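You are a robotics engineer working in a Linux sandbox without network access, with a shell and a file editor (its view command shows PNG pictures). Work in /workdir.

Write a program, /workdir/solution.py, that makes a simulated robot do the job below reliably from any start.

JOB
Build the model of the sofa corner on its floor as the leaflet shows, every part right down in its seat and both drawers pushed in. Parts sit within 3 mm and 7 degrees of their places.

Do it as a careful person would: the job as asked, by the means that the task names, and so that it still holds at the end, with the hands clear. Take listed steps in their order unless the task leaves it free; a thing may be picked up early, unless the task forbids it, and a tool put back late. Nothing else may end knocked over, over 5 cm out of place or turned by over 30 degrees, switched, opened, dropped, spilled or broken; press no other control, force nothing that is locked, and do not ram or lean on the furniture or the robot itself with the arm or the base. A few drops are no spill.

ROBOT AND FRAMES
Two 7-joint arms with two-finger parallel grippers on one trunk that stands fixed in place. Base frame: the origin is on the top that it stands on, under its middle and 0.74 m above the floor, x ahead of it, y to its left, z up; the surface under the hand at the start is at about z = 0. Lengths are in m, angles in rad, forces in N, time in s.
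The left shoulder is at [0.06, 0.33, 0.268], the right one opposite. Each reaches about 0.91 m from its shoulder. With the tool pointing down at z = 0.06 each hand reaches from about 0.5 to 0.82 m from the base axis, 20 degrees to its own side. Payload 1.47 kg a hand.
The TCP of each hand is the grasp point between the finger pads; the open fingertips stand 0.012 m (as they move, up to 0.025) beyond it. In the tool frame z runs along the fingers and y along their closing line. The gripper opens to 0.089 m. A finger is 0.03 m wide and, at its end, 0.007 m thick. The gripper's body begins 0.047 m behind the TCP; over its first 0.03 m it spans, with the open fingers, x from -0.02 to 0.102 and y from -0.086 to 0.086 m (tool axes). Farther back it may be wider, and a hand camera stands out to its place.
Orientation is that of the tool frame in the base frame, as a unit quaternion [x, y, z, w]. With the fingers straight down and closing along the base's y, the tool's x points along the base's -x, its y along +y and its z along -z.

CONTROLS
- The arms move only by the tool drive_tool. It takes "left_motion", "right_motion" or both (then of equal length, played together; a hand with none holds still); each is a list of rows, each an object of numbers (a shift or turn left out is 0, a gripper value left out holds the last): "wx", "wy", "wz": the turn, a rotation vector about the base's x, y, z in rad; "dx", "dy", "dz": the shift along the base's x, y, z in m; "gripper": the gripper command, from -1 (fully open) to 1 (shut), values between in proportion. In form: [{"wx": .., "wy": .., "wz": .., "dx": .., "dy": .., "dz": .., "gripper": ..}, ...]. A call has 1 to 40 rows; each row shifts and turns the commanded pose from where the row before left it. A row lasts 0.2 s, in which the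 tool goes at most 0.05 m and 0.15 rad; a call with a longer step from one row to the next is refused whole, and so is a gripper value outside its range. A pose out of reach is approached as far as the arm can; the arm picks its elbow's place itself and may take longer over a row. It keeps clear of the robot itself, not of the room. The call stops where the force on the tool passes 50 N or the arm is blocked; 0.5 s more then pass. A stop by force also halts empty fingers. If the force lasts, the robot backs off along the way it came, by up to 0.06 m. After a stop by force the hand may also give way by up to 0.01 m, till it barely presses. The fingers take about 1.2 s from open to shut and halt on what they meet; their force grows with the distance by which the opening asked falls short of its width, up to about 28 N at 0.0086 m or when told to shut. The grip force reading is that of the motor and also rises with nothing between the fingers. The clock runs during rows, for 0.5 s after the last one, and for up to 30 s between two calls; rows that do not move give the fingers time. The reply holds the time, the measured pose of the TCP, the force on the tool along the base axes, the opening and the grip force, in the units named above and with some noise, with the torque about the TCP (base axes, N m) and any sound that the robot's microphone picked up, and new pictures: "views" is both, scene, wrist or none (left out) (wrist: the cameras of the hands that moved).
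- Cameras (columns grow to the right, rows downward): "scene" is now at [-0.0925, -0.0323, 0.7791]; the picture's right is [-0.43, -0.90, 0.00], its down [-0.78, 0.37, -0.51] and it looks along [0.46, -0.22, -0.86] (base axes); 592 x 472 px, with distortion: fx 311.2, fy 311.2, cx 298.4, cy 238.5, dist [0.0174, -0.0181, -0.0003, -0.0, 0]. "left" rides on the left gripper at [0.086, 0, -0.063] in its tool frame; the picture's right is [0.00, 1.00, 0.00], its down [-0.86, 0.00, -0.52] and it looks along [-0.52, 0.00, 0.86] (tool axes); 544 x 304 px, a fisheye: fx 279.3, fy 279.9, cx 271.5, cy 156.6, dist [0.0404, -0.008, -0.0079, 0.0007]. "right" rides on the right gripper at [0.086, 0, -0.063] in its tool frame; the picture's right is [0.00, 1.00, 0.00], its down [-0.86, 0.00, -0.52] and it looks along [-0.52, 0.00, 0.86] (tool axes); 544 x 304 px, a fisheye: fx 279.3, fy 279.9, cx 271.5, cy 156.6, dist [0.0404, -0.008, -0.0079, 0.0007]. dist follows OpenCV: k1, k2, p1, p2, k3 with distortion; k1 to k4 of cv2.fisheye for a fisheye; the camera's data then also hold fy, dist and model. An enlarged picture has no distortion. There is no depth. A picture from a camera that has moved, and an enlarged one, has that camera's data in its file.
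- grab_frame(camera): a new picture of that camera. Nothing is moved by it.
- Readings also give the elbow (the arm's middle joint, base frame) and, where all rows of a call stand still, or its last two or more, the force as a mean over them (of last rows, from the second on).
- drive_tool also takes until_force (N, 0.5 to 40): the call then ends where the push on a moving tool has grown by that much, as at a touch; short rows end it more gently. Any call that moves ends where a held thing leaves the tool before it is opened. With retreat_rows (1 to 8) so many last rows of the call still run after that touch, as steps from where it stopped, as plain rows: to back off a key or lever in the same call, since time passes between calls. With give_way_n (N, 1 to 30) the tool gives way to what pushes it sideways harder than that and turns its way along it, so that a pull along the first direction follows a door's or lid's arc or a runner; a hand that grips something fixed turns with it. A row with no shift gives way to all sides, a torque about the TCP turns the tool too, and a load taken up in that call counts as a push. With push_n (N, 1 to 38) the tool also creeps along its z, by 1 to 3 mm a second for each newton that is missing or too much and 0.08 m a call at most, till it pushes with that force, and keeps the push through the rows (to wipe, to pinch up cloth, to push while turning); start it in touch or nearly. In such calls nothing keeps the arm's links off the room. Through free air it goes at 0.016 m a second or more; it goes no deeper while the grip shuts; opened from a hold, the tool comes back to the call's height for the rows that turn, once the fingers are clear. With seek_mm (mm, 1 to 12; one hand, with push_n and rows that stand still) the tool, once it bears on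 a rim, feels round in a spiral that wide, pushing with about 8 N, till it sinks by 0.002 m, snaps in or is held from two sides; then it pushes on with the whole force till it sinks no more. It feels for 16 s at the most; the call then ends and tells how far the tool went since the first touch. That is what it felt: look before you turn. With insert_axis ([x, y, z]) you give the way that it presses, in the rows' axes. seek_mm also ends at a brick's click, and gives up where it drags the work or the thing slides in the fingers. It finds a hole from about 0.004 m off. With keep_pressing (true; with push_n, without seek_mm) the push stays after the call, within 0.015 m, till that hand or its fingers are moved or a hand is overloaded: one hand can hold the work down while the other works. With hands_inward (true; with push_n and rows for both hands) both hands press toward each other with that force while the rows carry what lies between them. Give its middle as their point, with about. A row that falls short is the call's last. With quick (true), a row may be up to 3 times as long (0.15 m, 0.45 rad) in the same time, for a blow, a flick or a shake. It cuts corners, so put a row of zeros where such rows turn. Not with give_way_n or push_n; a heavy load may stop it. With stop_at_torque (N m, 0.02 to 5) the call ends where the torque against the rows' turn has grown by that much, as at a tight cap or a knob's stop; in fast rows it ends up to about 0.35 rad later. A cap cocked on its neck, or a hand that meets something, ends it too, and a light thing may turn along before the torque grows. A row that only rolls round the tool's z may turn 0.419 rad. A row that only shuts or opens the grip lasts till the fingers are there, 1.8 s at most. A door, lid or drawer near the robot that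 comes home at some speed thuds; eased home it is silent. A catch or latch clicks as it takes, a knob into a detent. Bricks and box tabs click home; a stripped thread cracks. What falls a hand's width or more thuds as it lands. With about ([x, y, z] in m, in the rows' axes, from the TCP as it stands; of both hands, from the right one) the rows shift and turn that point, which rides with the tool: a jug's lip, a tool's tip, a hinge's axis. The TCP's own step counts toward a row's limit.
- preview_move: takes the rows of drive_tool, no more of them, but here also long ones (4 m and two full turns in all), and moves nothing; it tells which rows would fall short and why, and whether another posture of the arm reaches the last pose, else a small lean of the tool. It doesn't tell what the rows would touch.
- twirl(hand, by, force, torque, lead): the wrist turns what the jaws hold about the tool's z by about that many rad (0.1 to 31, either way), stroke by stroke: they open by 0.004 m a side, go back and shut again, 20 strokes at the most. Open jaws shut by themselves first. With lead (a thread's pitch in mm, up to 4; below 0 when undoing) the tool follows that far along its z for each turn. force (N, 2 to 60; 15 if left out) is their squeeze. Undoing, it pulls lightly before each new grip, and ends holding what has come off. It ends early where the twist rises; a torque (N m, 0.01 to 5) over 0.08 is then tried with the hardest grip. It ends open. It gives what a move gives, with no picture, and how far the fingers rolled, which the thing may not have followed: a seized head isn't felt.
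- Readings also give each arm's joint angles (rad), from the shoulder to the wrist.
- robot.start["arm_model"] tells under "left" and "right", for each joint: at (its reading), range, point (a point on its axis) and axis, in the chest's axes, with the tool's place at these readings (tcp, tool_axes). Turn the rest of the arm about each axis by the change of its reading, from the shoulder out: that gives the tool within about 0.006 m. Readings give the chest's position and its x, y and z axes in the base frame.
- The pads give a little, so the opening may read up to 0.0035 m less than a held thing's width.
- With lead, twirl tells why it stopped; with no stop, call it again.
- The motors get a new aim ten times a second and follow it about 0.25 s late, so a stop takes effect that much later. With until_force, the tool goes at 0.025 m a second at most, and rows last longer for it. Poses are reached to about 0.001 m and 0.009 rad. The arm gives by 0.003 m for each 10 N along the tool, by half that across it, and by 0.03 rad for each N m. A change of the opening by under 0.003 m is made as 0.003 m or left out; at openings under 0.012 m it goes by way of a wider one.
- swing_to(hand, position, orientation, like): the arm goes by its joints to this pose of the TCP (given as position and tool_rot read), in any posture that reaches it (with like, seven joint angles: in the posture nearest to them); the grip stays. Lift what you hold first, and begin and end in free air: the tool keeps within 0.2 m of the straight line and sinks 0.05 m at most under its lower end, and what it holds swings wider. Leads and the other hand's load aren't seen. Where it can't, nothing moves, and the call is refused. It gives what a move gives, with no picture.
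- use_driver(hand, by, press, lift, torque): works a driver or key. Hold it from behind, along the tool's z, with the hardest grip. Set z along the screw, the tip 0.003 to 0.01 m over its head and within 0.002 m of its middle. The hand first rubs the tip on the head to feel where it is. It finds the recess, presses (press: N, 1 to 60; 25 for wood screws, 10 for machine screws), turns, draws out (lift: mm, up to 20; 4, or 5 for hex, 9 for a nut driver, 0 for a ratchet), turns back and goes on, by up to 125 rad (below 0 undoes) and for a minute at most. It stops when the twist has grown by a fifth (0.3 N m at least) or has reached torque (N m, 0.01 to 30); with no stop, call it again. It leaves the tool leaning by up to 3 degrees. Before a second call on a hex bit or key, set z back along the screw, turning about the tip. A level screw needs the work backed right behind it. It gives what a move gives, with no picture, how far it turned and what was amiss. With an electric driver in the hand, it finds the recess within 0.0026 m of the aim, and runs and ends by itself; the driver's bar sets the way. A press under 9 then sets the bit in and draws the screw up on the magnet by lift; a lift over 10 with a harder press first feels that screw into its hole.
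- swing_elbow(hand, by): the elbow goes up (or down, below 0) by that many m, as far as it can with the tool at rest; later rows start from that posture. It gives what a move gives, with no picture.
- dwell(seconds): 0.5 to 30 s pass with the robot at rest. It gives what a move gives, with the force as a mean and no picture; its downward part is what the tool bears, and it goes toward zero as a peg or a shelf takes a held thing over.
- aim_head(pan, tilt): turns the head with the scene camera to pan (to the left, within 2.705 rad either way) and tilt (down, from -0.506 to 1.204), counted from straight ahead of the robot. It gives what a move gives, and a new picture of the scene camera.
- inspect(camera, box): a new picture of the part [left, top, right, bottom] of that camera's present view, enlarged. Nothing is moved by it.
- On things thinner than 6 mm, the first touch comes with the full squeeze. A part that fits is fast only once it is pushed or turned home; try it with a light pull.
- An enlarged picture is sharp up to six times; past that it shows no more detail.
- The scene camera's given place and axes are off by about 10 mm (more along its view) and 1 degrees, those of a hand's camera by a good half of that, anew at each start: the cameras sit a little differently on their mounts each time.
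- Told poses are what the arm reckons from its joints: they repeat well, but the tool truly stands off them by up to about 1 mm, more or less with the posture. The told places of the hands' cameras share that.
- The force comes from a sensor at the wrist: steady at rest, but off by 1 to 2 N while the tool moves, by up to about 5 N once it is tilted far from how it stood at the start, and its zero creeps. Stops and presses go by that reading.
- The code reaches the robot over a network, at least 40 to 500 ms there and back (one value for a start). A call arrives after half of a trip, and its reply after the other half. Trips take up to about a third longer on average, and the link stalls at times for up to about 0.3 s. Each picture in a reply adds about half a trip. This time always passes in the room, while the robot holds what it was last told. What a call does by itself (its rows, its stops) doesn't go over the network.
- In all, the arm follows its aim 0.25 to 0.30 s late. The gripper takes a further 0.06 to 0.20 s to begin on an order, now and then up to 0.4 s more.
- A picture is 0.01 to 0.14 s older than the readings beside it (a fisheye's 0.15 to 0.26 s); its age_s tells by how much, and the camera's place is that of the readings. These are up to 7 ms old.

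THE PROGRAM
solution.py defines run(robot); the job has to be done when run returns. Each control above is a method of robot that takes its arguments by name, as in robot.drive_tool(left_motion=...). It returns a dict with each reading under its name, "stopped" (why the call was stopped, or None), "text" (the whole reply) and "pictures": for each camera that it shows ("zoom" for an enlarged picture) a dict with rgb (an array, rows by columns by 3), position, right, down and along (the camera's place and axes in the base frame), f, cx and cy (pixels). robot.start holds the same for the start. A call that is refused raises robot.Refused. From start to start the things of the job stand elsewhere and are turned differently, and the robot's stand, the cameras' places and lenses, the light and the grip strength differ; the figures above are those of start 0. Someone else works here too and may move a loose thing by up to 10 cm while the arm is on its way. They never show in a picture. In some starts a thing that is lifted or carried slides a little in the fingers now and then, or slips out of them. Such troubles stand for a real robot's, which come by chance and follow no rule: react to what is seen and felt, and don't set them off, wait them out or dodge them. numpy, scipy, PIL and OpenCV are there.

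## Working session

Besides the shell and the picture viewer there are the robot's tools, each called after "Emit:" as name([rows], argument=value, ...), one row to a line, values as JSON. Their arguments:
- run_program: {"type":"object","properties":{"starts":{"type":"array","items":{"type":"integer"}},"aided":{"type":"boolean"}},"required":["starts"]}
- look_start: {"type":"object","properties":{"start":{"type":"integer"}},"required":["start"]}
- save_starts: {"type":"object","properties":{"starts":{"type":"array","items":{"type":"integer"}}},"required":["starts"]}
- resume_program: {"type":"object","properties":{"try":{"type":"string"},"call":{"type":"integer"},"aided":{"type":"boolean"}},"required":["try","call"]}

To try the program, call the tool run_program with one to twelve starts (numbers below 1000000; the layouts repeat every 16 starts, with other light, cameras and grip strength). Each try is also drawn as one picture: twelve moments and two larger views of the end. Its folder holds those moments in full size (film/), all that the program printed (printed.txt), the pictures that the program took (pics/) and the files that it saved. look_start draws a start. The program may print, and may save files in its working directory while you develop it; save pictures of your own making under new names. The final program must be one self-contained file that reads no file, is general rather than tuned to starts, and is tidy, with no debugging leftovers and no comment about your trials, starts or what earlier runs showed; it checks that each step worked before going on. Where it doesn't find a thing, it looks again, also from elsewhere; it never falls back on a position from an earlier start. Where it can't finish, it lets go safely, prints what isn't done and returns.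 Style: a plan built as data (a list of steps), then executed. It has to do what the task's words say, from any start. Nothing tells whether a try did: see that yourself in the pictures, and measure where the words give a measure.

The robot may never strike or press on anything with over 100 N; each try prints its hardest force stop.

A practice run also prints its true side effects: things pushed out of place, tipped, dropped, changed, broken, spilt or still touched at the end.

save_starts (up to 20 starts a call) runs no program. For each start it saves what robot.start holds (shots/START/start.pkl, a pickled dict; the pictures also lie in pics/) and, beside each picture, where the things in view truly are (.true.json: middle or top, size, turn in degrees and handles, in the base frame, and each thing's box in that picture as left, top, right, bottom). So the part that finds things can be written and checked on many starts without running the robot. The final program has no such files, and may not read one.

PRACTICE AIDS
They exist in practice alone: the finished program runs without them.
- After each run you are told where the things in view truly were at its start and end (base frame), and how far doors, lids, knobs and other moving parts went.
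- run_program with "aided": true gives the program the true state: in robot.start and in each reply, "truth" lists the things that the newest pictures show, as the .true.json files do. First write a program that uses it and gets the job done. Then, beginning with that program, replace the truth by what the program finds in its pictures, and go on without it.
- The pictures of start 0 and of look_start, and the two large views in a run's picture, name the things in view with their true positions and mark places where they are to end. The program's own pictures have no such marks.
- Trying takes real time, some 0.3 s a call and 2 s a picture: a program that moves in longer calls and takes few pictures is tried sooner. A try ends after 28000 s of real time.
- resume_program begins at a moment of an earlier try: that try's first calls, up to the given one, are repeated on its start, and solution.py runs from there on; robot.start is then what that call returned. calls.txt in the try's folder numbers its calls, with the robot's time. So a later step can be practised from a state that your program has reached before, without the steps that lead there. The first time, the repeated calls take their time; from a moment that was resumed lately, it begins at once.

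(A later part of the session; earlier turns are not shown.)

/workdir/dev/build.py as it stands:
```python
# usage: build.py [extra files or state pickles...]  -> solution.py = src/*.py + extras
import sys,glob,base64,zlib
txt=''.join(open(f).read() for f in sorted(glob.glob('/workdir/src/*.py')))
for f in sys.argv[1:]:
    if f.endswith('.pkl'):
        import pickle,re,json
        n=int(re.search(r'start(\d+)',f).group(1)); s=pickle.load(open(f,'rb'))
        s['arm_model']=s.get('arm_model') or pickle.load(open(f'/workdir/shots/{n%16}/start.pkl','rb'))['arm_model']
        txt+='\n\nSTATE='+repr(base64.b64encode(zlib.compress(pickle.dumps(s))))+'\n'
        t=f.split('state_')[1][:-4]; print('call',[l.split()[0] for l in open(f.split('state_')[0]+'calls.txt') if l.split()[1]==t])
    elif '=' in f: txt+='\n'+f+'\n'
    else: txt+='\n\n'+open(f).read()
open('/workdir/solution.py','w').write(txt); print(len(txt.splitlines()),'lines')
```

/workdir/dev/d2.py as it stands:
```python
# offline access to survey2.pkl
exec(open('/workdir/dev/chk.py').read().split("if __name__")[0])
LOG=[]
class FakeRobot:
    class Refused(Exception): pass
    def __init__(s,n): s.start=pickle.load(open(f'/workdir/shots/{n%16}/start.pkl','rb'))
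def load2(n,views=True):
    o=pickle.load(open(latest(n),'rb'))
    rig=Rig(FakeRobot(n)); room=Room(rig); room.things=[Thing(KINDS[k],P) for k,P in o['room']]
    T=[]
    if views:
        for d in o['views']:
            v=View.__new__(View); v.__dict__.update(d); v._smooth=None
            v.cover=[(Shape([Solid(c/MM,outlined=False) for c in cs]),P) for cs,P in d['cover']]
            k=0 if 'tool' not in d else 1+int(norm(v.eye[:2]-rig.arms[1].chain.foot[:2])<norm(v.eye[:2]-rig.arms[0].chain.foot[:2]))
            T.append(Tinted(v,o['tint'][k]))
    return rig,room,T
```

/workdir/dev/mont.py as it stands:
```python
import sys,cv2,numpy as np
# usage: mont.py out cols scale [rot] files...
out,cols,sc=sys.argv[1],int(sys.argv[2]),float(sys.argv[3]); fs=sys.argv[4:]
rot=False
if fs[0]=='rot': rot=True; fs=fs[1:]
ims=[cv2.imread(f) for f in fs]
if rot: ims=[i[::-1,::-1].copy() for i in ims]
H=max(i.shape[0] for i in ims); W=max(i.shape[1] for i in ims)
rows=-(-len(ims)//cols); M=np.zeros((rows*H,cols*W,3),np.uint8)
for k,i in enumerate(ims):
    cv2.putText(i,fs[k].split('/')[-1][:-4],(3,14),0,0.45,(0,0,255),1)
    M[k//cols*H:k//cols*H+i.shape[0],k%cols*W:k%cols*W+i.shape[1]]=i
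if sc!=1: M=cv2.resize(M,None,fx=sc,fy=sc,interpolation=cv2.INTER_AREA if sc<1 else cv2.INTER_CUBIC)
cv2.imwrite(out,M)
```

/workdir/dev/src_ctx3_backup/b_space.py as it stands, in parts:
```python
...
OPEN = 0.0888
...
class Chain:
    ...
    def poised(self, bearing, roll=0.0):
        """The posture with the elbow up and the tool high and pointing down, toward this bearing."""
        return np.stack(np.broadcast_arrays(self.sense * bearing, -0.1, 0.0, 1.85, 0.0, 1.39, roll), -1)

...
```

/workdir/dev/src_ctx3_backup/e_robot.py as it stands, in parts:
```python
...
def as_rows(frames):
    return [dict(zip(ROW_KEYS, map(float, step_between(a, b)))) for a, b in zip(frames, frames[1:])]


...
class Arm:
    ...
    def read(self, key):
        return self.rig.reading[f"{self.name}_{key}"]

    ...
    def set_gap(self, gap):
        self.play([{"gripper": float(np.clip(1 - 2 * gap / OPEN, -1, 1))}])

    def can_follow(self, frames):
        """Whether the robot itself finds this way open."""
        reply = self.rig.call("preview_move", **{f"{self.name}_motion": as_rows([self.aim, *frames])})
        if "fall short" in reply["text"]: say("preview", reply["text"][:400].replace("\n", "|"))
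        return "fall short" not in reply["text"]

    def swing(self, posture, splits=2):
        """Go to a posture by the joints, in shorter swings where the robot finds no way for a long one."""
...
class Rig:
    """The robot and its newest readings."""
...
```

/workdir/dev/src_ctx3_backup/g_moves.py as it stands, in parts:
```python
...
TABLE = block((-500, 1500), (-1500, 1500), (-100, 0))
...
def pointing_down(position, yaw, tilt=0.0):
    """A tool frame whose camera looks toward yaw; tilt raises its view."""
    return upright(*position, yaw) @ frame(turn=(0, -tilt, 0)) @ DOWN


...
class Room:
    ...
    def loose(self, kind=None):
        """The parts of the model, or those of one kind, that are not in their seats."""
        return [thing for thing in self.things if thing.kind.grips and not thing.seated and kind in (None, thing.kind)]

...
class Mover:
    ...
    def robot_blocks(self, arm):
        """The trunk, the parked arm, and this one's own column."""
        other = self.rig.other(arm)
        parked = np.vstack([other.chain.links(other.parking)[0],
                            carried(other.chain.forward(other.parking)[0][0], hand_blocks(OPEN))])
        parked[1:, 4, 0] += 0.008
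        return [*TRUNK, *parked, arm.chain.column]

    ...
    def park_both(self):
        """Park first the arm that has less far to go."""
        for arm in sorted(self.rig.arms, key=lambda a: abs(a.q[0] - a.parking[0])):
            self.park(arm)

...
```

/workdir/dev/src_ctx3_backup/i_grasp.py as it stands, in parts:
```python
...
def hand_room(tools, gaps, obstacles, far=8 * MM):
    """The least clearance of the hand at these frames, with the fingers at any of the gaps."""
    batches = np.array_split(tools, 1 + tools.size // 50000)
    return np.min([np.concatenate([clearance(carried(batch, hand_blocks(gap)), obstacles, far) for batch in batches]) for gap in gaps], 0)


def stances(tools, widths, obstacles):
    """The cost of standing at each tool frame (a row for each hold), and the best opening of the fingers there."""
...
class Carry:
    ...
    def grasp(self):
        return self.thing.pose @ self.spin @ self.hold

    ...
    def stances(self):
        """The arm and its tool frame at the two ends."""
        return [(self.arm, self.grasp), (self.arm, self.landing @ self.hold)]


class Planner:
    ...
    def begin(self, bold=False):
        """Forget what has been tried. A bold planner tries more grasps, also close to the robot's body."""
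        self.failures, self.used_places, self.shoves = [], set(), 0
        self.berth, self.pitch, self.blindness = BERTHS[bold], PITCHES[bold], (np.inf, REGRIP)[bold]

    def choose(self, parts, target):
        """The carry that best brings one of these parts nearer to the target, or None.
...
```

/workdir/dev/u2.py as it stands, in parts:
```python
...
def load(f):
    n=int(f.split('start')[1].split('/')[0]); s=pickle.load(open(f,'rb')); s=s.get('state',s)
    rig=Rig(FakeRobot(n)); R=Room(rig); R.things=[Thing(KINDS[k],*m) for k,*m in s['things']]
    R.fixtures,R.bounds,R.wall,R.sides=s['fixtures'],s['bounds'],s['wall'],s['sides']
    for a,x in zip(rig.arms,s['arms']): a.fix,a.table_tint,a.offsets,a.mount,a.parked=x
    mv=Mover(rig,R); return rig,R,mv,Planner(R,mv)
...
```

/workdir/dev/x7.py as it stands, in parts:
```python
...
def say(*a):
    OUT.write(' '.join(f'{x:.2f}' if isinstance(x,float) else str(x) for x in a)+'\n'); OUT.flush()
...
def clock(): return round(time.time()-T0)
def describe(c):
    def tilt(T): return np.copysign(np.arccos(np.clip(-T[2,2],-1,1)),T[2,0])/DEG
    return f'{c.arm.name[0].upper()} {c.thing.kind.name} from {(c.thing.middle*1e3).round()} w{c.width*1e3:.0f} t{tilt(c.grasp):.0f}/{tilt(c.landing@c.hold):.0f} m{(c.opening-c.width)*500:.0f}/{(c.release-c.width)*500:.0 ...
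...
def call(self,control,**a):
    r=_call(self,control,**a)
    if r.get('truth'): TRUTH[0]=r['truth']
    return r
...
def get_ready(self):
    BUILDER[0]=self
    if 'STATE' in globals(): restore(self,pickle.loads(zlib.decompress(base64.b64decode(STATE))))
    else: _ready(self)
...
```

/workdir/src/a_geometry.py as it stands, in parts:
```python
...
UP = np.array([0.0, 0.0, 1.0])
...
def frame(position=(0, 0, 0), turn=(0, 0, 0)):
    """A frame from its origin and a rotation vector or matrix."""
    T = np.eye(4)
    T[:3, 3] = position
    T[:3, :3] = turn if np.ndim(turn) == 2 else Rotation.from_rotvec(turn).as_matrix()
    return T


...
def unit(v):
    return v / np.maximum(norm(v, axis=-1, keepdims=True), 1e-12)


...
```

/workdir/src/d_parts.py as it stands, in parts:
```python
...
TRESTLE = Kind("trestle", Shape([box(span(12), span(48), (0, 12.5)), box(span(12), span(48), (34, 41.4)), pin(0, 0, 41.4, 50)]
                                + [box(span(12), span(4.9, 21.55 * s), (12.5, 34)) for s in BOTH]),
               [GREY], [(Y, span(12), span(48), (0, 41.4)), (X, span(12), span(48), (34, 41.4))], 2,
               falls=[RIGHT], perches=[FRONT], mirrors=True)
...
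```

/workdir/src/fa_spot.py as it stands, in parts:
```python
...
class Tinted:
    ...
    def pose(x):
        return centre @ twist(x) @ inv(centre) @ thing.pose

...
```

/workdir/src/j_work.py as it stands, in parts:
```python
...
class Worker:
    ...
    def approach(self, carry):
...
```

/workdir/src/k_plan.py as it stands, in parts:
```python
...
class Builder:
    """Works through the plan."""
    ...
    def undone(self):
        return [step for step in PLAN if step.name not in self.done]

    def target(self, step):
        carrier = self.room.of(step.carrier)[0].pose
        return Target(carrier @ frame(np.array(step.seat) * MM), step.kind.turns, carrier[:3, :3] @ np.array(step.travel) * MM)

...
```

```bash
cd /workdir; awk '$1>=660 && $1<=902 {printf "%s:%s ", $1,substr($4,1,2)}' runs/051_start74/calls.txt; echo; ls runs/051_start74/pics/*.png | sed 's/.*\///; s/_zoom.png//' | sort -n | awk '$1+0>560' | tr '\n' ' '; sed -n 100,184p src/h_survey.py
```

```text
660:dr 661:in 662:pr 663:dr 664:sw 665:pr 666:dr 667:in 668:pr 669:dr 670:sw 671:pr 672:dr 673:in 674:pr 675:dr 676:sw 677:pr 678:dr 679:dr 680:in 681:pr 682:dr 683:dr 684:sw 685:pr 686:dr 687:in 688:pr 689:dr 690:sw 691:pr 692:dr 693:in 694:pr 695:dr 696:sw 697:pr 698:pr 699:pr 700:pr 701:pr 702:pr 703:sw 704:pr 705:pr 706:pr 707:pr 708:pr 709:pr 710:sw 711:pr 712:pr 713:pr 714:pr 715:pr 716:pr 717:sw 718:pr 719:pr 720:pr 721:pr 722:pr 723:pr 724:sw 725:pr 726:pr 727:pr 728:pr 729:pr 730:pr 731:sw 732:pr 733:dr 734:in 735:pr 736:dr 737:sw 738:pr 739:dr 740:in 741:pr 742:dr 743:sw 744:pr 745:dr 746:in 747:pr 748:dr 749:sw 750:ai 751:in 752:in 753:in 754:in 755:ai 756:in 757:in 758:in 759:in 760:sw 761:pr 762:dr 763:in 764:sw 765:pr 766:dr 767:in 768:sw 769:pr 770:dr 771:in 772:sw 773:pr 774:dr 775:in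 776:sw 777:sw 778:pr 779:dr 780:in 781:sw 782:pr 783:dr 784:in 785:sw 786:pr 787:dr 788:in 789:sw 790:pr 791:dr 792:in 793:sw 794:pr 795:dr 796:in 797:sw 798:pr 799:dr 800:in 801:sw 802:pr 803:dr 804:in 805:sw 806:pr 807:dr 808:in 809:sw 810:pr 811:dr 812:dr 813:in 814:pr 815:dr 816:dr 817:sw 818:pr 819:dr 820:in 821:pr 822:dr 823:sw 824:pr 825:dr 826:in 827:pr 828:dr 829:sw 830:pr 831:dr 832:dr 833:in 834:pr 835:dr 836:dr 837:sw 838:pr 839:dr 840:in 841:pr 842:dr 843:sw 844:pr 845:dr 846:in 847:pr 848:dr 849:sw 850:pr 851:pr 852:pr 853:pr 854:pr 855:pr 856:sw 857:pr 858:pr 859:pr 860:pr 861:pr 862:pr 863:sw 864:pr 865:pr 866:pr 867:pr 868:pr 869:pr 870:sw 871:pr 872:pr 873:pr 874:pr 875:pr 876:pr 877:sw 878:pr 879:pr 880:pr 881:pr 882:pr 883:pr 884:sw 885:pr 886:dr 887:in 888:pr 889:dr 890:sw 891:pr 892:dr 893:in 894:pr 895:dr 896:sw 897:pr 898:dr 899:in 900:pr 901:dr 902:sw 
566 569 575 581 582 587 596 602 608 616 622 628 635 643 649 691 698 704 711 717 723 731 738 744 787 793 800 804_scene.png 805 806 807 808 809_scene.png 810 811 812 813 817 821 825 829 834 838 842 846 850 854 858 862 868 875 881 888 895 902 944 951 957         view = arm.wide_picture()
        view.cover += self.robot_cover(arm)
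        error, found = floor_error(view, self.room.floor.pose, self.room.cover([self.room.floor]))
        if found.seen > 0.15 and found.match > 0.75:
            view.T = inv(error) @ view.T
        return Tinted(view, arm.table_tint)

    def views_all_round(self, offset=0.0):
        """Views of the whole table from the head and from both hands; offset shifts the hands' viewpoints."""
        middle = self.room.floor.middle
        found = self.head_views([(x, middle[1] + y, 0) for y in (0.45, 0.15, -0.15, -0.45) for x in (0.18, 0.48)])
        for arm in self.mover.working_arms:
            for count, bearing in enumerate(np.arange(-1.4, 1.41, 0.35) + offset):
                above = arm.chain.forward(arm.chain.poised(bearing))[0][0][:3, 3]
                if abs(above[1] - middle[1]) < KIT_REACH + 0.05 and above[1] * np.sign(arm.chain.foot[1]) > -0.1:
                    inward = pointing_down(above, bearing + np.pi + 0.35 * (-1) ** count, -0.1)
                    outward = pointing_down(above, bearing, -0.2)
                    for tool in (inward, outward)[:2 - count % 2]:
                        if self.mover.visit(arm, tool):
                            found.append(self.hand_view(arm))
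        return found

    def close_views(self, place, count, height=0.2):
        """Views of a place by the hands, from different sides."""
        found, sides = [], []
        for arm in sorted(self.mover.working_arms, key=lambda a: abs(norm((place - a.chain.foot)[:2]) - 0.4) + 0.1 * a.parked):
            bearing = np.arctan2(*(place - arm.chain.foot)[1::-1])
            for tilt, turn in itertools.product((0.0, 0.35), (0, 2.1, -2.1, 1.05, -1.05, 2.8, -2.8)):
                back = (height + 0.063) * np.tan(0.45 + tilt) - 0.086 - 0.063 * np.sin(tilt)
                tool = pointing_down(apply(upright(*place[:2], height, bearing + turn), (-back, 0, 0)), bearing + turn, tilt)
                side = unit(arm.camera(tool)[:3, 3] - place)
                if len(found) < count and all(side @ other < 0.93 for other in sides) and self.mover.visit(arm, tool):
                    found.append(self.hand_view(arm))
                    sides.append(side)
        return found

    def absent(self, tinted):
        """The loose parts that these views should show and don't."""
        gone = []
        for thing in self.room.loose():
            contrasts = [c for c in (seen.contrast(thing, self.room.cover([thing])) for seen in tinted) if c is not None]
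            if contrasts and max(contrasts) < 0.25:
                say("faint", thing.kind.name, (thing.middle * 1e3).round(), np.array(contrasts))
            gone += [thing] * bool(contrasts and max(contrasts) < 0.06)
        return gone

    def knocked(self, lost, tinted):
        """The loose parts near a lost one whose outlines aren't where they were."""
        gone = []
        for thing in self.room.loose():
            if clearance(thing.blocks, lost.blocks, 0.1) < 0.06:
                found = refit(thing, [seen.view for seen in tinted], self.room.cover([thing]), 3 * MM, 2 * DEG, CLOSING[:3])[1]
                say("neighbour", thing.kind.name, found.match, found.seen)
                gone += [thing] * bool(found.seen > 0.5 and found.match < 0.5)
        return gone

    def settle_doubt(self, thing):
        """Tell the sides of a part apart by a closer look."""
        merit, seen = appraise(thing, self.close_views(thing.middle, 3, 0.17), self.room.cover([thing]), 5 * MM, thing.fallen, thing.fallen)
        say("doubt", thing.kind.name, merit, yaw_of(seen.pose @ inv(thing.pose)) / DEG, seen.doubt)
        thing.pose, thing.doubt = seen.pose if merit > 0.3 else thing.pose, False

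    def look_again(self, lost, seat):
        """Find a part that has gone missing: in or on a seat, round where it was last known to be, or anywhere."""
        self.room.forget([lost])
        self.room.losses.append(lost)
        tinted = self.close_views(lost.middle * (1, 1, 0.5), 3)
        self.room.forget(self.absent(tinted) + self.knocked(lost, tinted))
        views, cover, known = [seen.view for seen in tinted], self.room.cover(), self.room.of(lost.kind)
        near = seat is not None and norm(seat.pose[:3, 3] - lost.pose[:3, 3]) < 0.06
        caught, match = find_at_seat(lost.kind, seat, views, cover) if near else (None, 0.0)
        if match < CERTAIN:
            if sum(thing.kind is lost.kind for thing in self.room.losses) % 3 == 0:
                tinted += self.views_all_round(0.09)
            self.add_missing(tinted, True)
        rivals = [thing for thing in self.room.of(lost.kind) if thing not in known]
        if match > max([FAIR] + [refit_freely(thing, views, cover, (1 * MM, 0.01), CLOSING)[1].match for thing in rivals]):
            self.room.forget(rivals)
            self.room.things.append(caught)
        for k, t in enumerate(tinted):
            show("again" + lost.kind.name.replace(" ", ""), t.view, [x for x in self.room.things if x.kind in STOCK and not x.seated][::-1])
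        self.add_missing(tinted, True)
        self.take_stock(tinted)

    def unseated(self):
```

```bash
cd /workdir; sed -n 1,157p src/d_parts.py | grep -n -i -B1 -A8 "trestle = \|class Kind\|def rests\|def falls" | cut -c1-170 | head -70; python - <<'E'
import json,glob
print(open('/workdir/runs/051_start74/pics/951_zoom.json').read()[:300])
E
rm -f pics/m.png; python dev/mont.py pics/m.png 3 0.7 rot runs/051_start74/pics/{944,951,957}_zoom.png
```

```text
17-@dataclass(eq=False)
18:class Kind:
19-    name: str
20-    shape: Shape
21-    colours: tuple = ()
22-    grips: tuple = ()       # (closing axis, x, y and z range of what the pads can bear on)
23-    turns: int = 1          # in how many ways it can be turned on the spot and look the same
24-    falls: tuple = ()       # the sides that it readily comes to lie on
25-    perches: tuple = ()     # other sides that it can stand on
26-    mirrors: bool = False   # its sides mirror the table, so only upper faces show its colour
--
120-                  turns=2, falls=[RIGHT], perches=[FRONT, REAR, HEAD])
121:TRESTLE = Kind("trestle", Shape([box(span(12), span(48), (0, 12.5)), box(span(12), span(48), (34, 41.4)), pin(0, 0, 41.4, 50)]
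122-                                + [box(span(12), span(4.9, 21.55 * s), (12.5, 34)) for s in BOTH]),
123-               [GREY], [(Y, span(12), span(48), (0, 41.4)), (X, span(12), span(48), (34, 41.4))], 2,
124-               falls=[RIGHT], perches=[FRONT], mirrors=True)
125-TOP = Kind("table top", Shape([box(span(103.7), span(53.6), (0, 8.5))]),
126-           [GREEN], [(Y, span(103.7), span(53.6), (0, 8.5))], 2)
127-STAND = Kind("lamp stand", Shape([turned([(0, 14.2), (2, 15.75), (11.9, 15.75)], creases=True), turned([(82, 5.9), (100, 5.9)], creases=True),
128-                                  turned([(11.9, 11), (64, 6)], outlined=False), turned([(64, 6), (82, 4.5)], outlined=False),
129-                                  pin(0, 0, 100, 112)]),
{"position": [0.2606, -0.3056, 0.2633], "right": [0.5592, -0.829, -0.0059], "down": [-0.7094, -0.4822, 0.5141], "along": [-0.4291, -0.2834, -0.8577], "f": 364.4, "cx": 271.8, "cy": 271.2, "age_s": 0.213}
```

View /workdir/pics/m.png

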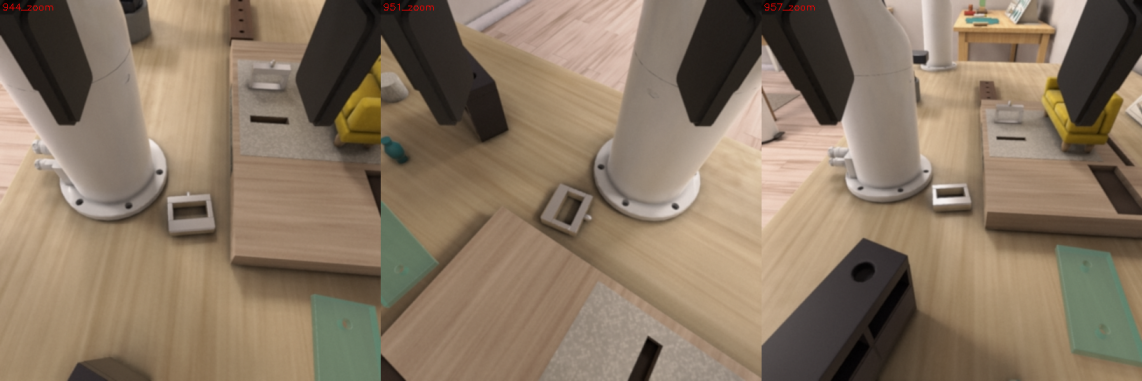

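```bash
cd /workdir; cat > dev/x16.py <<'E'
# a virtual trestle in the lane by the right foot: which plans does the robot refuse?
def build(b):
    b.get_ready()
    step=b.undone[0]; b.room.sought=[]
    t=b.room.loose(TRESTLE)[0]; t.fallen=True
    z=unit(np.array([0.03,1,0])); x=UP; t.pose=frame((0,0,0),np.c_[x,np.cross(z,x),z]); t.pose[:3,3]=np.array([0.155,-0.377,0.006])-0.025*z
    for bold in (False,True):
        b.planner.begin(bold)
        for k in range(7):
            c=b.planner.choose([t],b.target(step))
            say(bold,c and c.purpose,c and describe(c),c and (c.grasp[:3,3]*1e3,c.grasp[:3,0],c.grasp[:3,2],c.look,hand_room(c.grasp[None],[c.opening],b.mover.robot_blocks(c.arm),0.05)),clock())
            if not c: break
            try:
                b.worker.approach(c); say('arrived',c.arm.q, c.arm.can_follow([c.grasp]))
            except Trouble as e: say(e)
            b.planner.failures+=c.stances[:1]
Builder.build=build
E
sed -i 's/reply\["text"\]\[:400\]/reply["text"][:700]/' src/e_robot.py
python dev/build.py dev/x7.py dev/x16.py st/start74/state_1016.4.pkl
```

```text
call ['604']
2783 lines
```

Emit:
resume_program(try="051_start74", call=604)

```text
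start 74: the program ran to its end; ended at 1231 s after 77 calls; force stops 0; side effects: none; picture: runs/054_start74/film.png
truly, at the start (base frame, m): model sofa leg middle [0.063, -0.155, 0.02], turned 144.0 degrees; model sofa leg middle [0.151, -0.295, 0.006], turned 125.0 degrees; model sofa leg middle [0.421, 0.041, 0.02], turned 147.0 degrees; model sofa leg middle [0.108, 0.111, 0.02], turned 60.0 degrees; model sofa base middle [0.34, 0.08, 0.012], turned -92.0 degrees; model seat pad middle [0.445, 0.187, 0.007], turned -106.0 degrees; model armrest middle [0.347, 0.23, 0.016], turned 27.0 degrees; model seat pad middle [0.475, -0.251, 0.007], turned -67.0 degrees; model armrest middle [0.171, 0.205, 0.016], turned 137.0 degrees; model sofa back middle [0.479, 0.024, 0.025], turned 80.0 degrees; model table trestle middle [0.115, -0.404, 0.025], turned -94.0 degrees; model table trestle middle [0.194, -0.55, 0.025], turned -78.0 degrees; model table top middle [0.297, -0.508, 0.005], turned -97.0 degrees; model lamp stand middle [0.409, -0.779, 0.056], turned 57.0 degrees; model sideboard middle [0.1, -0.571, 0.039], turned 70.0 degrees; model drawer middle [0.295, -0.66, 0.01], turned -57.0 degrees
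truly, at the end (base frame, m): model sofa leg middle [0.323, -0.286, 0.039], turned 90.0 degrees; model sofa leg middle [0.323, -0.154, 0.039], turned 129.0 degrees; model sofa base middle [0.341, -0.221, 0.064], turned -90.0 degrees; model seat pad middle [0.333, -0.188, 0.075], turned -90.0 degrees; model armrest middle [0.333, -0.146, 0.084], turned 90.0 degrees; model seat pad middle [0.332, -0.253, 0.075], turned -90.0 degrees; model armrest middle [0.333, -0.296, 0.084], turned 90.0 degrees; model sofa back middle [0.362, -0.222, 0.093], turned -90.0 degrees; model table trestle middle [0.112, -0.404, 0.024], turned -88.0 degrees; model table trestle middle [0.246, -0.188, 0.045], turned 90.0 degrees; model table top middle [0.297, -0.508, 0.005], turned -97.0 degrees; model lamp stand middle [0.409, -0.779, 0.056], turned 57.0 degrees; model lampshade middle [0.141, -0.706, 0.014], turned 153.0 degrees; model sideboard middle [0.1, -0.571, 0.039], turned 70.0 degrees; model drawer middle [0.295, -0.66, 0.01], turned -57.0 degrees; model drawer middle [0.376, -0.699, 0.01], turned -71.0 degrees
242 s
Not done: right trestle, table top, lamp stand, lampshade, sideboard, vase, left drawer, right drawer, window.
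```

```bash
cd /workdir; awk '{ if ($1=="preview") { if (p<1) print substr($0,1,600); p++ } else { p=0; print substr($0,1,330) } }' runs/054_start74/log.txt | head -60
```

```text
False shove R trestle from [ 155. -377.    6.] w0 t-37/-37 m0/0 h[16, -5, 39] so0 (array([ 160.76, -373.76,   41.22]), array([-0.1 , -0.9 , -0.43]), array([-0.43,  0.43, -0.8 ]), np.float64(0.02515757753830906), array([0.02])) 11
preview right hand would fall short: row 32, 33, 34, 35, 36 (row 32: the arm would meet the robot's body; short by 0.021 m and 0.0 rad; no clear posture reaches the last pose from here; it does with the tool turned by [0.052, 0.471, 0.227] rad about the base axes)
the right hand can't reach the trestle that way
False shove R trestle from [ 155. -377.    6.] w0 t-37/-37 m0/0 h[15, -11, 14] so0 (array([ 158.54, -387.36,   39.89]), array([ 0.4 ,  0.87, -0.3 ]), array([-0.61, -0.  , -0.8 ]), np.float64(0.026489761144364833), array([0.03])) 22
preview right hand would fall short: row 32, 33, 34, 35, 36 (row 32: the arm would meet the robot's body; short by 0.022 m and 0.0 rad; no clear posture reaches the last pose from here; it does with the tool turned by [0.209, 0.454, -0.157] rad about the base axes)
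the right hand can't reach the trestle that way
False shove R trestle from [ 155. -377.    6.] w0 t37/37 m0/0 h[15, -11, 14] so0 (array([ 158.54, -387.36,   39.89]), array([-0.4 , -0.87,  0.3 ]), array([-0.61,  0.  , -0.8 ]), np.float64(0.026489761144364837), array([0.03])) 34
preview right hand would fall short: row 32, 33, 34, 35, 36 (row 32: the arm would meet the robot's body; short by 0.032 m and 0.0 rad; no clear posture reaches the last pose from here; it does with the tool turned by [0.209, 0.454, -0.157] rad about the base axes)
the right hand can't reach the trestle that way
False shove R trestle from [ 155. -377.    6.] w0 t37/37 m0/0 h[16, -5, 39] so0 (array([ 160.76, -373.76,   41.22]), array([0.1 , 0.9 , 0.43]), array([-0.43,  0.43, -0.8 ]), np.float64(0.02515757753830906), array([0.02])) 47
preview right hand would fall short: row 32, 33, 34, 35, 36 (row 32: the arm would meet the robot's body; short by 0.021 m and 0.0 rad; no clear posture reaches the last pose from here; it does with the tool turned by [0.052, 0.471, 0.227] rad about the base axes)
the right hand can't reach the trestle that way
False shove R trestle from [ 155. -377.    6.] w0 t-37/-37 m0/0 h[10, 0, 31] so0 (array([ 155.  , -386.16,   35.61]), array([ 1., -0., -0.]), array([-0.  ,  0.61, -0.8 ]), np.float64(0.030763695159847722), array([0.02])) 60
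preview right hand would fall short: row 36 (row 36: the arm would meet the robot's body; short by 0.008 m and 0.0 rad; no clear posture reaches the last pose from here; it does with the tool turned by [0.262, 0.0, 0.0] rad about the base axes)
the right hand can't reach the trestle that way
False None None None 80
True shove R trestle from [ 155. -377.    6.] w0 t-37/-37 m0/0 h[16, -5, 39] so0 (array([ 160.76, -373.76,   41.22]), array([-0.1 , -0.9 , -0.43]), array([-0.43,  0.43, -0.8 ]), np.float64(0.02515757753830906), array([0.02])) 102
preview right hand would fall short: row 32, 33, 34, 35, 36 (row 32: the arm would meet the robot's body; short by 0.022 m and 0.0 rad; no clear posture reaches the last pose from here; it does with the tool turned by [0.052, 0.471, 0.227] rad about the base axes)
the right hand can't reach the trestle that way
True shove R trestle from [ 155. -377.    6.] w0 t-37/-37 m0/0 h[15, -11, 14] so0 (array([ 158.54, -387.36,   39.89]), array([ 0.4 ,  0.87, -0.3 ]), array([-0.61, -0.  , -0.8 ]), np.float64(0.026489761144364833), array([0.03])) 128
preview right hand would fall short: row 32, 33, 34, 35, 36 (row 32: the arm would meet the robot's body; short by 0.032 m and 0.0 rad; no clear posture reaches the last pose from here; it does with the tool turned by [0.209, 0.454, -0.157] rad about the base axes)
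the right hand can't reach the trestle that way
True shove R trestle from [ 155. -377.    6.] w0 t37/37 m0/0 h[15, -11, 14] so0 (array([ 158.54, -387.36,   39.89]), array([-0.4 , -0.87,  0.3 ]), array([-0.61,  0.  , -0.8 ]), np.float64(0.026489761144364837), array([0.03])) 153
preview right hand would fall short: row 32, 33, 34, 35, 36 (row 32: the arm would meet the robot's body; short by 0.032 m and 0.0 rad; no clear posture reaches the last pose from here; it does with the tool turned by [0.209, 0.454, -0.157] rad about the base axes)
the right hand can't reach the trestle that way
True shove R trestle from [ 155. -377.    6.] w0 t37/37 m0/0 h[16, -5, 39] so0 (array([ 160.76, -373.76,   41.22]), array([0.1 , 0.9 , 0.43]), array([-0.43,  0.43, -0.8 ]), np.float64(0.02515757753830906), array([0.02])) 179
preview right hand would fall short: row 32, 33, 34, 35, 36 (row 32: the arm would meet the robot's body; short by 0.021 m and 0.0 rad; no clear posture reaches the last pose from here; it does with the tool turned by [0.052, 0.471, 0.227] rad about the base axes)
the right hand can't reach the trestle that way
True shove R trestle from [ 155. -377.    6.] w0 t-37/-37 m0/0 h[10, 0, 31] so0 (array([ 155.  , -386.16,   35.61]), array([ 1., -0., -0.]), array([-0.  ,  0.61, -0.8 ]), np.float64(0.030763695159847722), array([0.02])) 204
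preview right hand would fall short: row 36 (row 36: the arm would meet the robot's body; short by 0.008 m and 0.0 rad; no clear posture reaches the last pose from here; it does with the tool turned by [0.262, 0.0, 0.0] rad about the base axes)
the right hand can't reach the trestle that way
True None None None 236
floor pose [ 340.15 -219.84    0.  ] -90.07
```

```bash
cd /workdir; cat > dev/x17.py <<'E'
# what does the robot's preview say of tool frames near the right foot?
def build(b):
    b.get_ready()
    L,R=b.rig.arms; b.mover.park_both()
    rng=np.random.default_rng(1); frames=[]
    while len(frames)<500:
        a=rng.uniform(-1.6,1.6); r=rng.uniform(0.075,0.15); lean=rng.uniform(0,1.05); la=rng.uniform(0,6.28)
        T=frame(R.chain.foot+(r*np.cos(a),r*np.sin(a),rng.uniform(0.02,0.06)))@frame(turn=(lean*np.cos(la),lean*np.sin(la),0))@pointing_down((0,0,0),rng.uniform(0,6.28))
        if 0.005<hand_room(T[None],[0.0],[R.chain.column],0.1)[0]<0.05 and hand_room(T[None],[0.0],[TABLE])[0]>0.001: frames.append(T)
    out=dict(frames=frames)
    def ask(arm,T): return b.rig.call("preview_move", **{f"{arm.name}_motion": as_rows([arm.aim,T])})['text']
    for arm in (L,R): arm.set_gap(0.0)
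    b.mover.park_both()
    out['left']=[ask(L,T) for T in frames[:300]]
    out['parked']=[ask(R,T) for T in frames]
    R.swing(R.chain.poised(0.0))
    out['poised']=[ask(R,T) for T in frames[:300]]
    R.set_gap(OPEN)
    out['open']=[ask(R,T) for T in frames[:150]]
    pickle.dump(out,open('oracle.pkl','wb'))
Builder.build=build
E
python dev/build.py dev/x7.py dev/x17.py st/start74/state_1016.4.pkl
```

```text
call ['604']
2787 lines
```

Emit:
resume_program(try="051_start74", call=604)

```text
start 74: the program ran to its end; ended at 1108 s after 1264 calls; force stops 0; side effects: none; picture: runs/055_start74/film.png
truly, at the start (base frame, m): model sofa leg middle [0.063, -0.155, 0.02], turned 144.0 degrees; model sofa leg middle [0.151, -0.295, 0.006], turned 125.0 degrees; model sofa leg middle [0.421, 0.041, 0.02], turned 147.0 degrees; model sofa leg middle [0.108, 0.111, 0.02], turned 60.0 degrees; model sofa base middle [0.34, 0.08, 0.012], turned -92.0 degrees; model seat pad middle [0.445, 0.187, 0.007], turned -106.0 degrees; model armrest middle [0.347, 0.23, 0.016], turned 27.0 degrees; model seat pad middle [0.475, -0.251, 0.007], turned -67.0 degrees; model armrest middle [0.171, 0.205, 0.016], turned 137.0 degrees; model sofa back middle [0.479, 0.024, 0.025], turned 80.0 degrees; model table trestle middle [0.115, -0.404, 0.025], turned -94.0 degrees; model table trestle middle [0.194, -0.55, 0.025], turned -78.0 degrees; model table top middle [0.297, -0.508, 0.005], turned -97.0 degrees; model lamp stand middle [0.409, -0.779, 0.056], turned 57.0 degrees; model sideboard middle [0.1, -0.571, 0.039], turned 70.0 degrees; model drawer middle [0.295, -0.66, 0.01], turned -57.0 degrees
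truly, at the end (base frame, m): model sofa leg middle [0.323, -0.286, 0.039], turned 90.0 degrees; model sofa leg middle [0.323, -0.154, 0.039], turned 129.0 degrees; model sofa base middle [0.341, -0.221, 0.064], turned -90.0 degrees; model seat pad middle [0.333, -0.188, 0.075], turned -90.0 degrees; model armrest middle [0.333, -0.146, 0.084], turned 90.0 degrees; model seat pad middle [0.332, -0.253, 0.075], turned -90.0 degrees; model armrest middle [0.333, -0.296, 0.084], turned 90.0 degrees; model sofa back middle [0.362, -0.222, 0.093], turned -90.0 degrees; model table trestle middle [0.112, -0.404, 0.024], turned -88.0 degrees; model table trestle middle [0.246, -0.188, 0.045], turned 90.0 degrees; model table top middle [0.297, -0.508, 0.005], turned -97.0 degrees; model lamp stand middle [0.409, -0.779, 0.056], turned 57.0 degrees; model lampshade middle [0.141, -0.706, 0.014], turned 153.0 degrees; model sideboard middle [0.1, -0.571, 0.039], turned 70.0 degrees; model drawer middle [0.295, -0.66, 0.01], turned -57.0 degrees; model drawer middle [0.376, -0.699, 0.01], turned -71.0 degrees
229 s
Not done: right trestle, table top, lamp stand, lampshade, sideboard, vase, left drawer, right drawer, window.
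```

```bash
cd /workdir; python - <<'E'
import pickle,re,collections
o=pickle.load(open('runs/055_start74/oracle.pkl','rb'))
for k in ('left','parked','poised','open'):
    c=collections.Counter(re.sub(r'-?\d+\.?\d*','N',t)[:260] for t in o[k])
    print(k)
    for t,n in c.most_common(9): print('  ',n,t.replace('right hand','').replace('left hand',''))
E
```

```text
left
   139  would fall short: row N (row N: the arm would meet the robot's body; short by N m and N rad; no clear posture reaches the last pose from here)
   116  would fall short: row N (row N: the arm would meet the robot's body; short by N m and N rad; another posture of the arm reaches the last pose)
   45  would fall short: row N (row N: the arm would meet the robot's body; short by N m and N rad; no clear posture reaches the last pose from here; it does with the tool turned by [N, N, N] rad about the base axes)
parked
   219  would fall short: row N (row N: the arm would meet the robot's body; short by N m and N rad; another posture of the arm reaches the last pose)
   168 every row is in reach
   55  would fall short: row N (row N: joint N, N at its end (N is at the shoulder); short by N m and N rad; another posture of the arm reaches the last pose)
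   31  would fall short: row N (row N: the arm would meet the robot's body; short by N m and N rad; no clear posture reaches the last pose from here; it does with the tool turned by [N, N, N] rad about the base axes)
   10  would fall short: row N (row N: the arm would meet the robot's body; short by N m and N rad; no clear posture reaches the last pose from here)
   7  would fall short: row N (row N: joint N at its end (N is at the shoulder); short by N m and N rad; another posture of the arm reaches the last pose)
   5  would fall short: row N (row N: joint N, N at its end (N is at the shoulder); short by N m and N rad; no clear posture reaches the last pose from here; it does with the tool turned by [N, N, N] rad about the base axes)
   3  would fall short: row N (row N: joint N, N, N at its end (N is at the shoulder); short by N m and N rad; another posture of the arm reaches the last pose)
   2  would fall short: row N (row N: joint N, N at its end (N is at the shoulder); short by N m and N rad; no clear posture reaches the last pose from here)
poised
   187 every row is in reach
   49  would fall short: row N (row N: joint N, N at its end (N is at the shoulder); short by N m and N rad; another posture of the arm reaches the last pose)
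   20  would fall short: row N (row N: the arm would meet the robot's body; short by N m and N rad; another posture of the arm reaches the last pose)
   19  would fall short: row N (row N: the arm would meet the robot's body; short by N m and N rad; no clear posture reaches the last pose from here; it does with the tool turned by [N, N, N] rad about the base axes)
   12  would fall short: row N (row N: the arm would meet the robot's body; short by N m and N rad; no clear posture reaches the last pose from here)
   8  would fall short: row N (row N: joint N at its end (N is at the shoulder); short by N m and N rad; another posture of the arm reaches the last pose)
   3  would fall short: row N (row N: joint N, N at its end (N is at the shoulder); short by N m and N rad; no clear posture reaches the last pose from here; it does with the tool turned by [N, N, N] rad about the base axes)
   1  would fall short: row N (row N: joint N, N, N at its end (N is at the shoulder); short by N m and N rad; another posture of the arm reaches the last pose)
   1  would fall short: row N (row N: joint N at its end (N is at the shoulder); short by N m and N rad; no clear posture reaches the last pose from here; it does with the tool turned by [N, N, N] rad about the base axes)
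open
   61 every row is in reach
   29  would fall short: row N (row N: the arm would meet the robot's body; short by N m and N rad; no clear posture reaches the last pose from here; it does with the tool turned by [N, N, N] rad about the base axes)
   23  would fall short: row N (row N: the arm would meet the robot's body; short by N m and N rad; no clear posture reaches the last pose from here)
   12  would fall short: row N (row N: joint N, N at its end (N is at the shoulder); short by N m and N rad; another posture of the arm reaches the last pose)
   8  would fall short: row N (row N: joint N, N at its end (N is at the shoulder); short by N m and N rad; no clear posture reaches the last pose from here; it does with the tool turned by [N, N, N] rad about the base axes)
   6  would fall short: row N (row N: the arm would meet the robot's body; short by N m and N rad; another posture of the arm reaches the last pose)
   4  would fall short: row N (row N: joint N at its end (N is at the shoulder); short by N m and N rad; another posture of the arm reaches the last pose)
   4  would fall short: row N (row N: joint N at its end (N is at the shoulder); short by N m and N rad; no clear posture reaches the last pose from here)
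   1  would fall short: row N (row N: joint N, N at its end (N is at the shoulder); short by N m and N rad; no clear posture reaches the last pose from here)
```

```bash
cd /workdir; cat > dev/aa1.py <<'E'
exec(open('/workdir/dev/d2.py').read())
o=pickle.load(open('/workdir/runs/055_start74/oracle.pkl','rb')); F=np.array(o['frames'])
rig=Rig(FakeRobot(74)); R=rig.arms[1]
for key,gap in (('parked',0.0),('poised',0.0),('open',OPEN),('left',0.0)):
    bad=np.array(['no clear' in t for t in o[key]]); room=hand_room(F[:len(bad)],[gap],[R.chain.column],0.1)*1e3
    print(key,' '.join(f'{a}:{bad[(room>=a)&(room<a+5)].sum()}/{((room>=a)&(room<a+5)).sum()}' for a in range(-20,50,5)))
E
python dev/aa1.py
cat > dev/x18.py <<'E'
def build(b):
    b.get_ready()
    L,R=b.rig.arms; b.mover.park_both(); R.swing(R.chain.poised(0.0)); R.set_gap(OPEN)
    for T in FR:
        rows=as_rows([R.aim,np.array(T)])
        t=[b.rig.call("preview_move", right_motion=r)['text'] for r in (rows,[{**rows[0],'gripper':1.0}],[{'gripper':1.0}]+rows)]
        say(*['no clear' in x for x in t])
Builder.build=build
E
python - <<'E'
import pickle
o=pickle.load(open('runs/055_start74/oracle.pkl','rb'))
fr=[T.round(5).tolist() for T,a,b in zip(o['frames'],o['poised'],o['open']) if 'every' in a and 'no clear' in b][:10]
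open('dev/x18.py','a').write('FR='+repr(fr)+'\n')
E
python dev/build.py dev/x7.py dev/x18.py st/start74/state_1016.4.pkl
```

```text
parked -20:0/0 -15:0/0 -10:0/0 -5:0/0 0:0/1 5:29/81 10:13/70 15:5/78 20:0/54 25:1/51 30:0/50 35:0/43 40:0/39 45:0/33
poised -20:0/0 -15:0/0 -10:0/0 -5:0/0 0:0/1 5:20/56 10:9/38 15:4/48 20:0/30 25:2/36 30:0/25 35:0/29 40:0/20 45:0/17
open -20:8/8 -15:8/8 -10:7/7 -5:13/13 0:13/15 5:11/29 10:2/16 15:2/16 20:0/8 25:0/11 30:0/8 35:0/5 40:0/0 45:0/2
left -20:0/0 -15:0/0 -10:0/0 -5:0/0 0:1/1 5:36/56 10:29/38 15:30/48 20:18/30 25:22/36 30:14/25 35:14/29 40:11/20 45:9/17
call ['604']
2775 lines
```

Emit:
resume_program(try="051_start74", call=604)

```text
start 74: the program ran to its end; ended at 1025 s after 40 calls; force stops 0; side effects: none; picture: runs/056_start74/film.png
truly, at the start (base frame, m): model sofa leg middle [0.063, -0.155, 0.02], turned 144.0 degrees; model sofa leg middle [0.151, -0.295, 0.006], turned 125.0 degrees; model sofa leg middle [0.421, 0.041, 0.02], turned 147.0 degrees; model sofa leg middle [0.108, 0.111, 0.02], turned 60.0 degrees; model sofa base middle [0.34, 0.08, 0.012], turned -92.0 degrees; model seat pad middle [0.445, 0.187, 0.007], turned -106.0 degrees; model armrest middle [0.347, 0.23, 0.016], turned 27.0 degrees; model seat pad middle [0.475, -0.251, 0.007], turned -67.0 degrees; model armrest middle [0.171, 0.205, 0.016], turned 137.0 degrees; model sofa back middle [0.479, 0.024, 0.025], turned 80.0 degrees; model table trestle middle [0.115, -0.404, 0.025], turned -94.0 degrees; model table trestle middle [0.194, -0.55, 0.025], turned -78.0 degrees; model table top middle [0.297, -0.508, 0.005], turned -97.0 degrees; model lamp stand middle [0.409, -0.779, 0.056], turned 57.0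 degrees; model sideboard middle [0.1, -0.571, 0.039], turned 70.0 degrees; model drawer middle [0.295, -0.66, 0.01], turned -57.0 degrees
truly, at the end (base frame, m): model sofa leg middle [0.323, -0.286, 0.039], turned 90.0 degrees; model sofa leg middle [0.323, -0.154, 0.039], turned 129.0 degrees; model sofa base middle [0.341, -0.221, 0.064], turned -90.0 degrees; model seat pad middle [0.333, -0.188, 0.075], turned -90.0 degrees; model armrest middle [0.333, -0.146, 0.084], turned 90.0 degrees; model seat pad middle [0.332, -0.253, 0.075], turned -90.0 degrees; model armrest middle [0.333, -0.296, 0.084], turned 90.0 degrees; model sofa back middle [0.362, -0.222, 0.093], turned -90.0 degrees; model table trestle middle [0.112, -0.404, 0.024], turned -88.0 degrees; model table trestle middle [0.246, -0.188, 0.045], turned 90.0 degrees; model table top middle [0.297, -0.508, 0.005], turned -97.0 degrees; model lamp stand middle [0.409, -0.779, 0.056], turned 57.0 degrees; model lampshade middle [0.141, -0.706, 0.014], turned 153.0 degrees; model sideboard middle [0.1, -0.571, 0.039], turned 70.0 degrees; model drawer middle [0.295, -0.66, 0.01], turned -57.0 degrees; model drawer middle [0.376, -0.699, 0.01], turned -71.0 degrees
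11 s
Not done: right trestle, table top, lamp stand, lampshade, sideboard, vase, left drawer, right drawer, window.
```

```bash
cd /workdir; cat runs/056_start74/log.txt
```

```text
True True True
True True True
True True True
True True True
True True True
True True True
True True True
True True True
True True True
True True True
floor pose [ 340.15 -219.84    0.  ] -90.07
```

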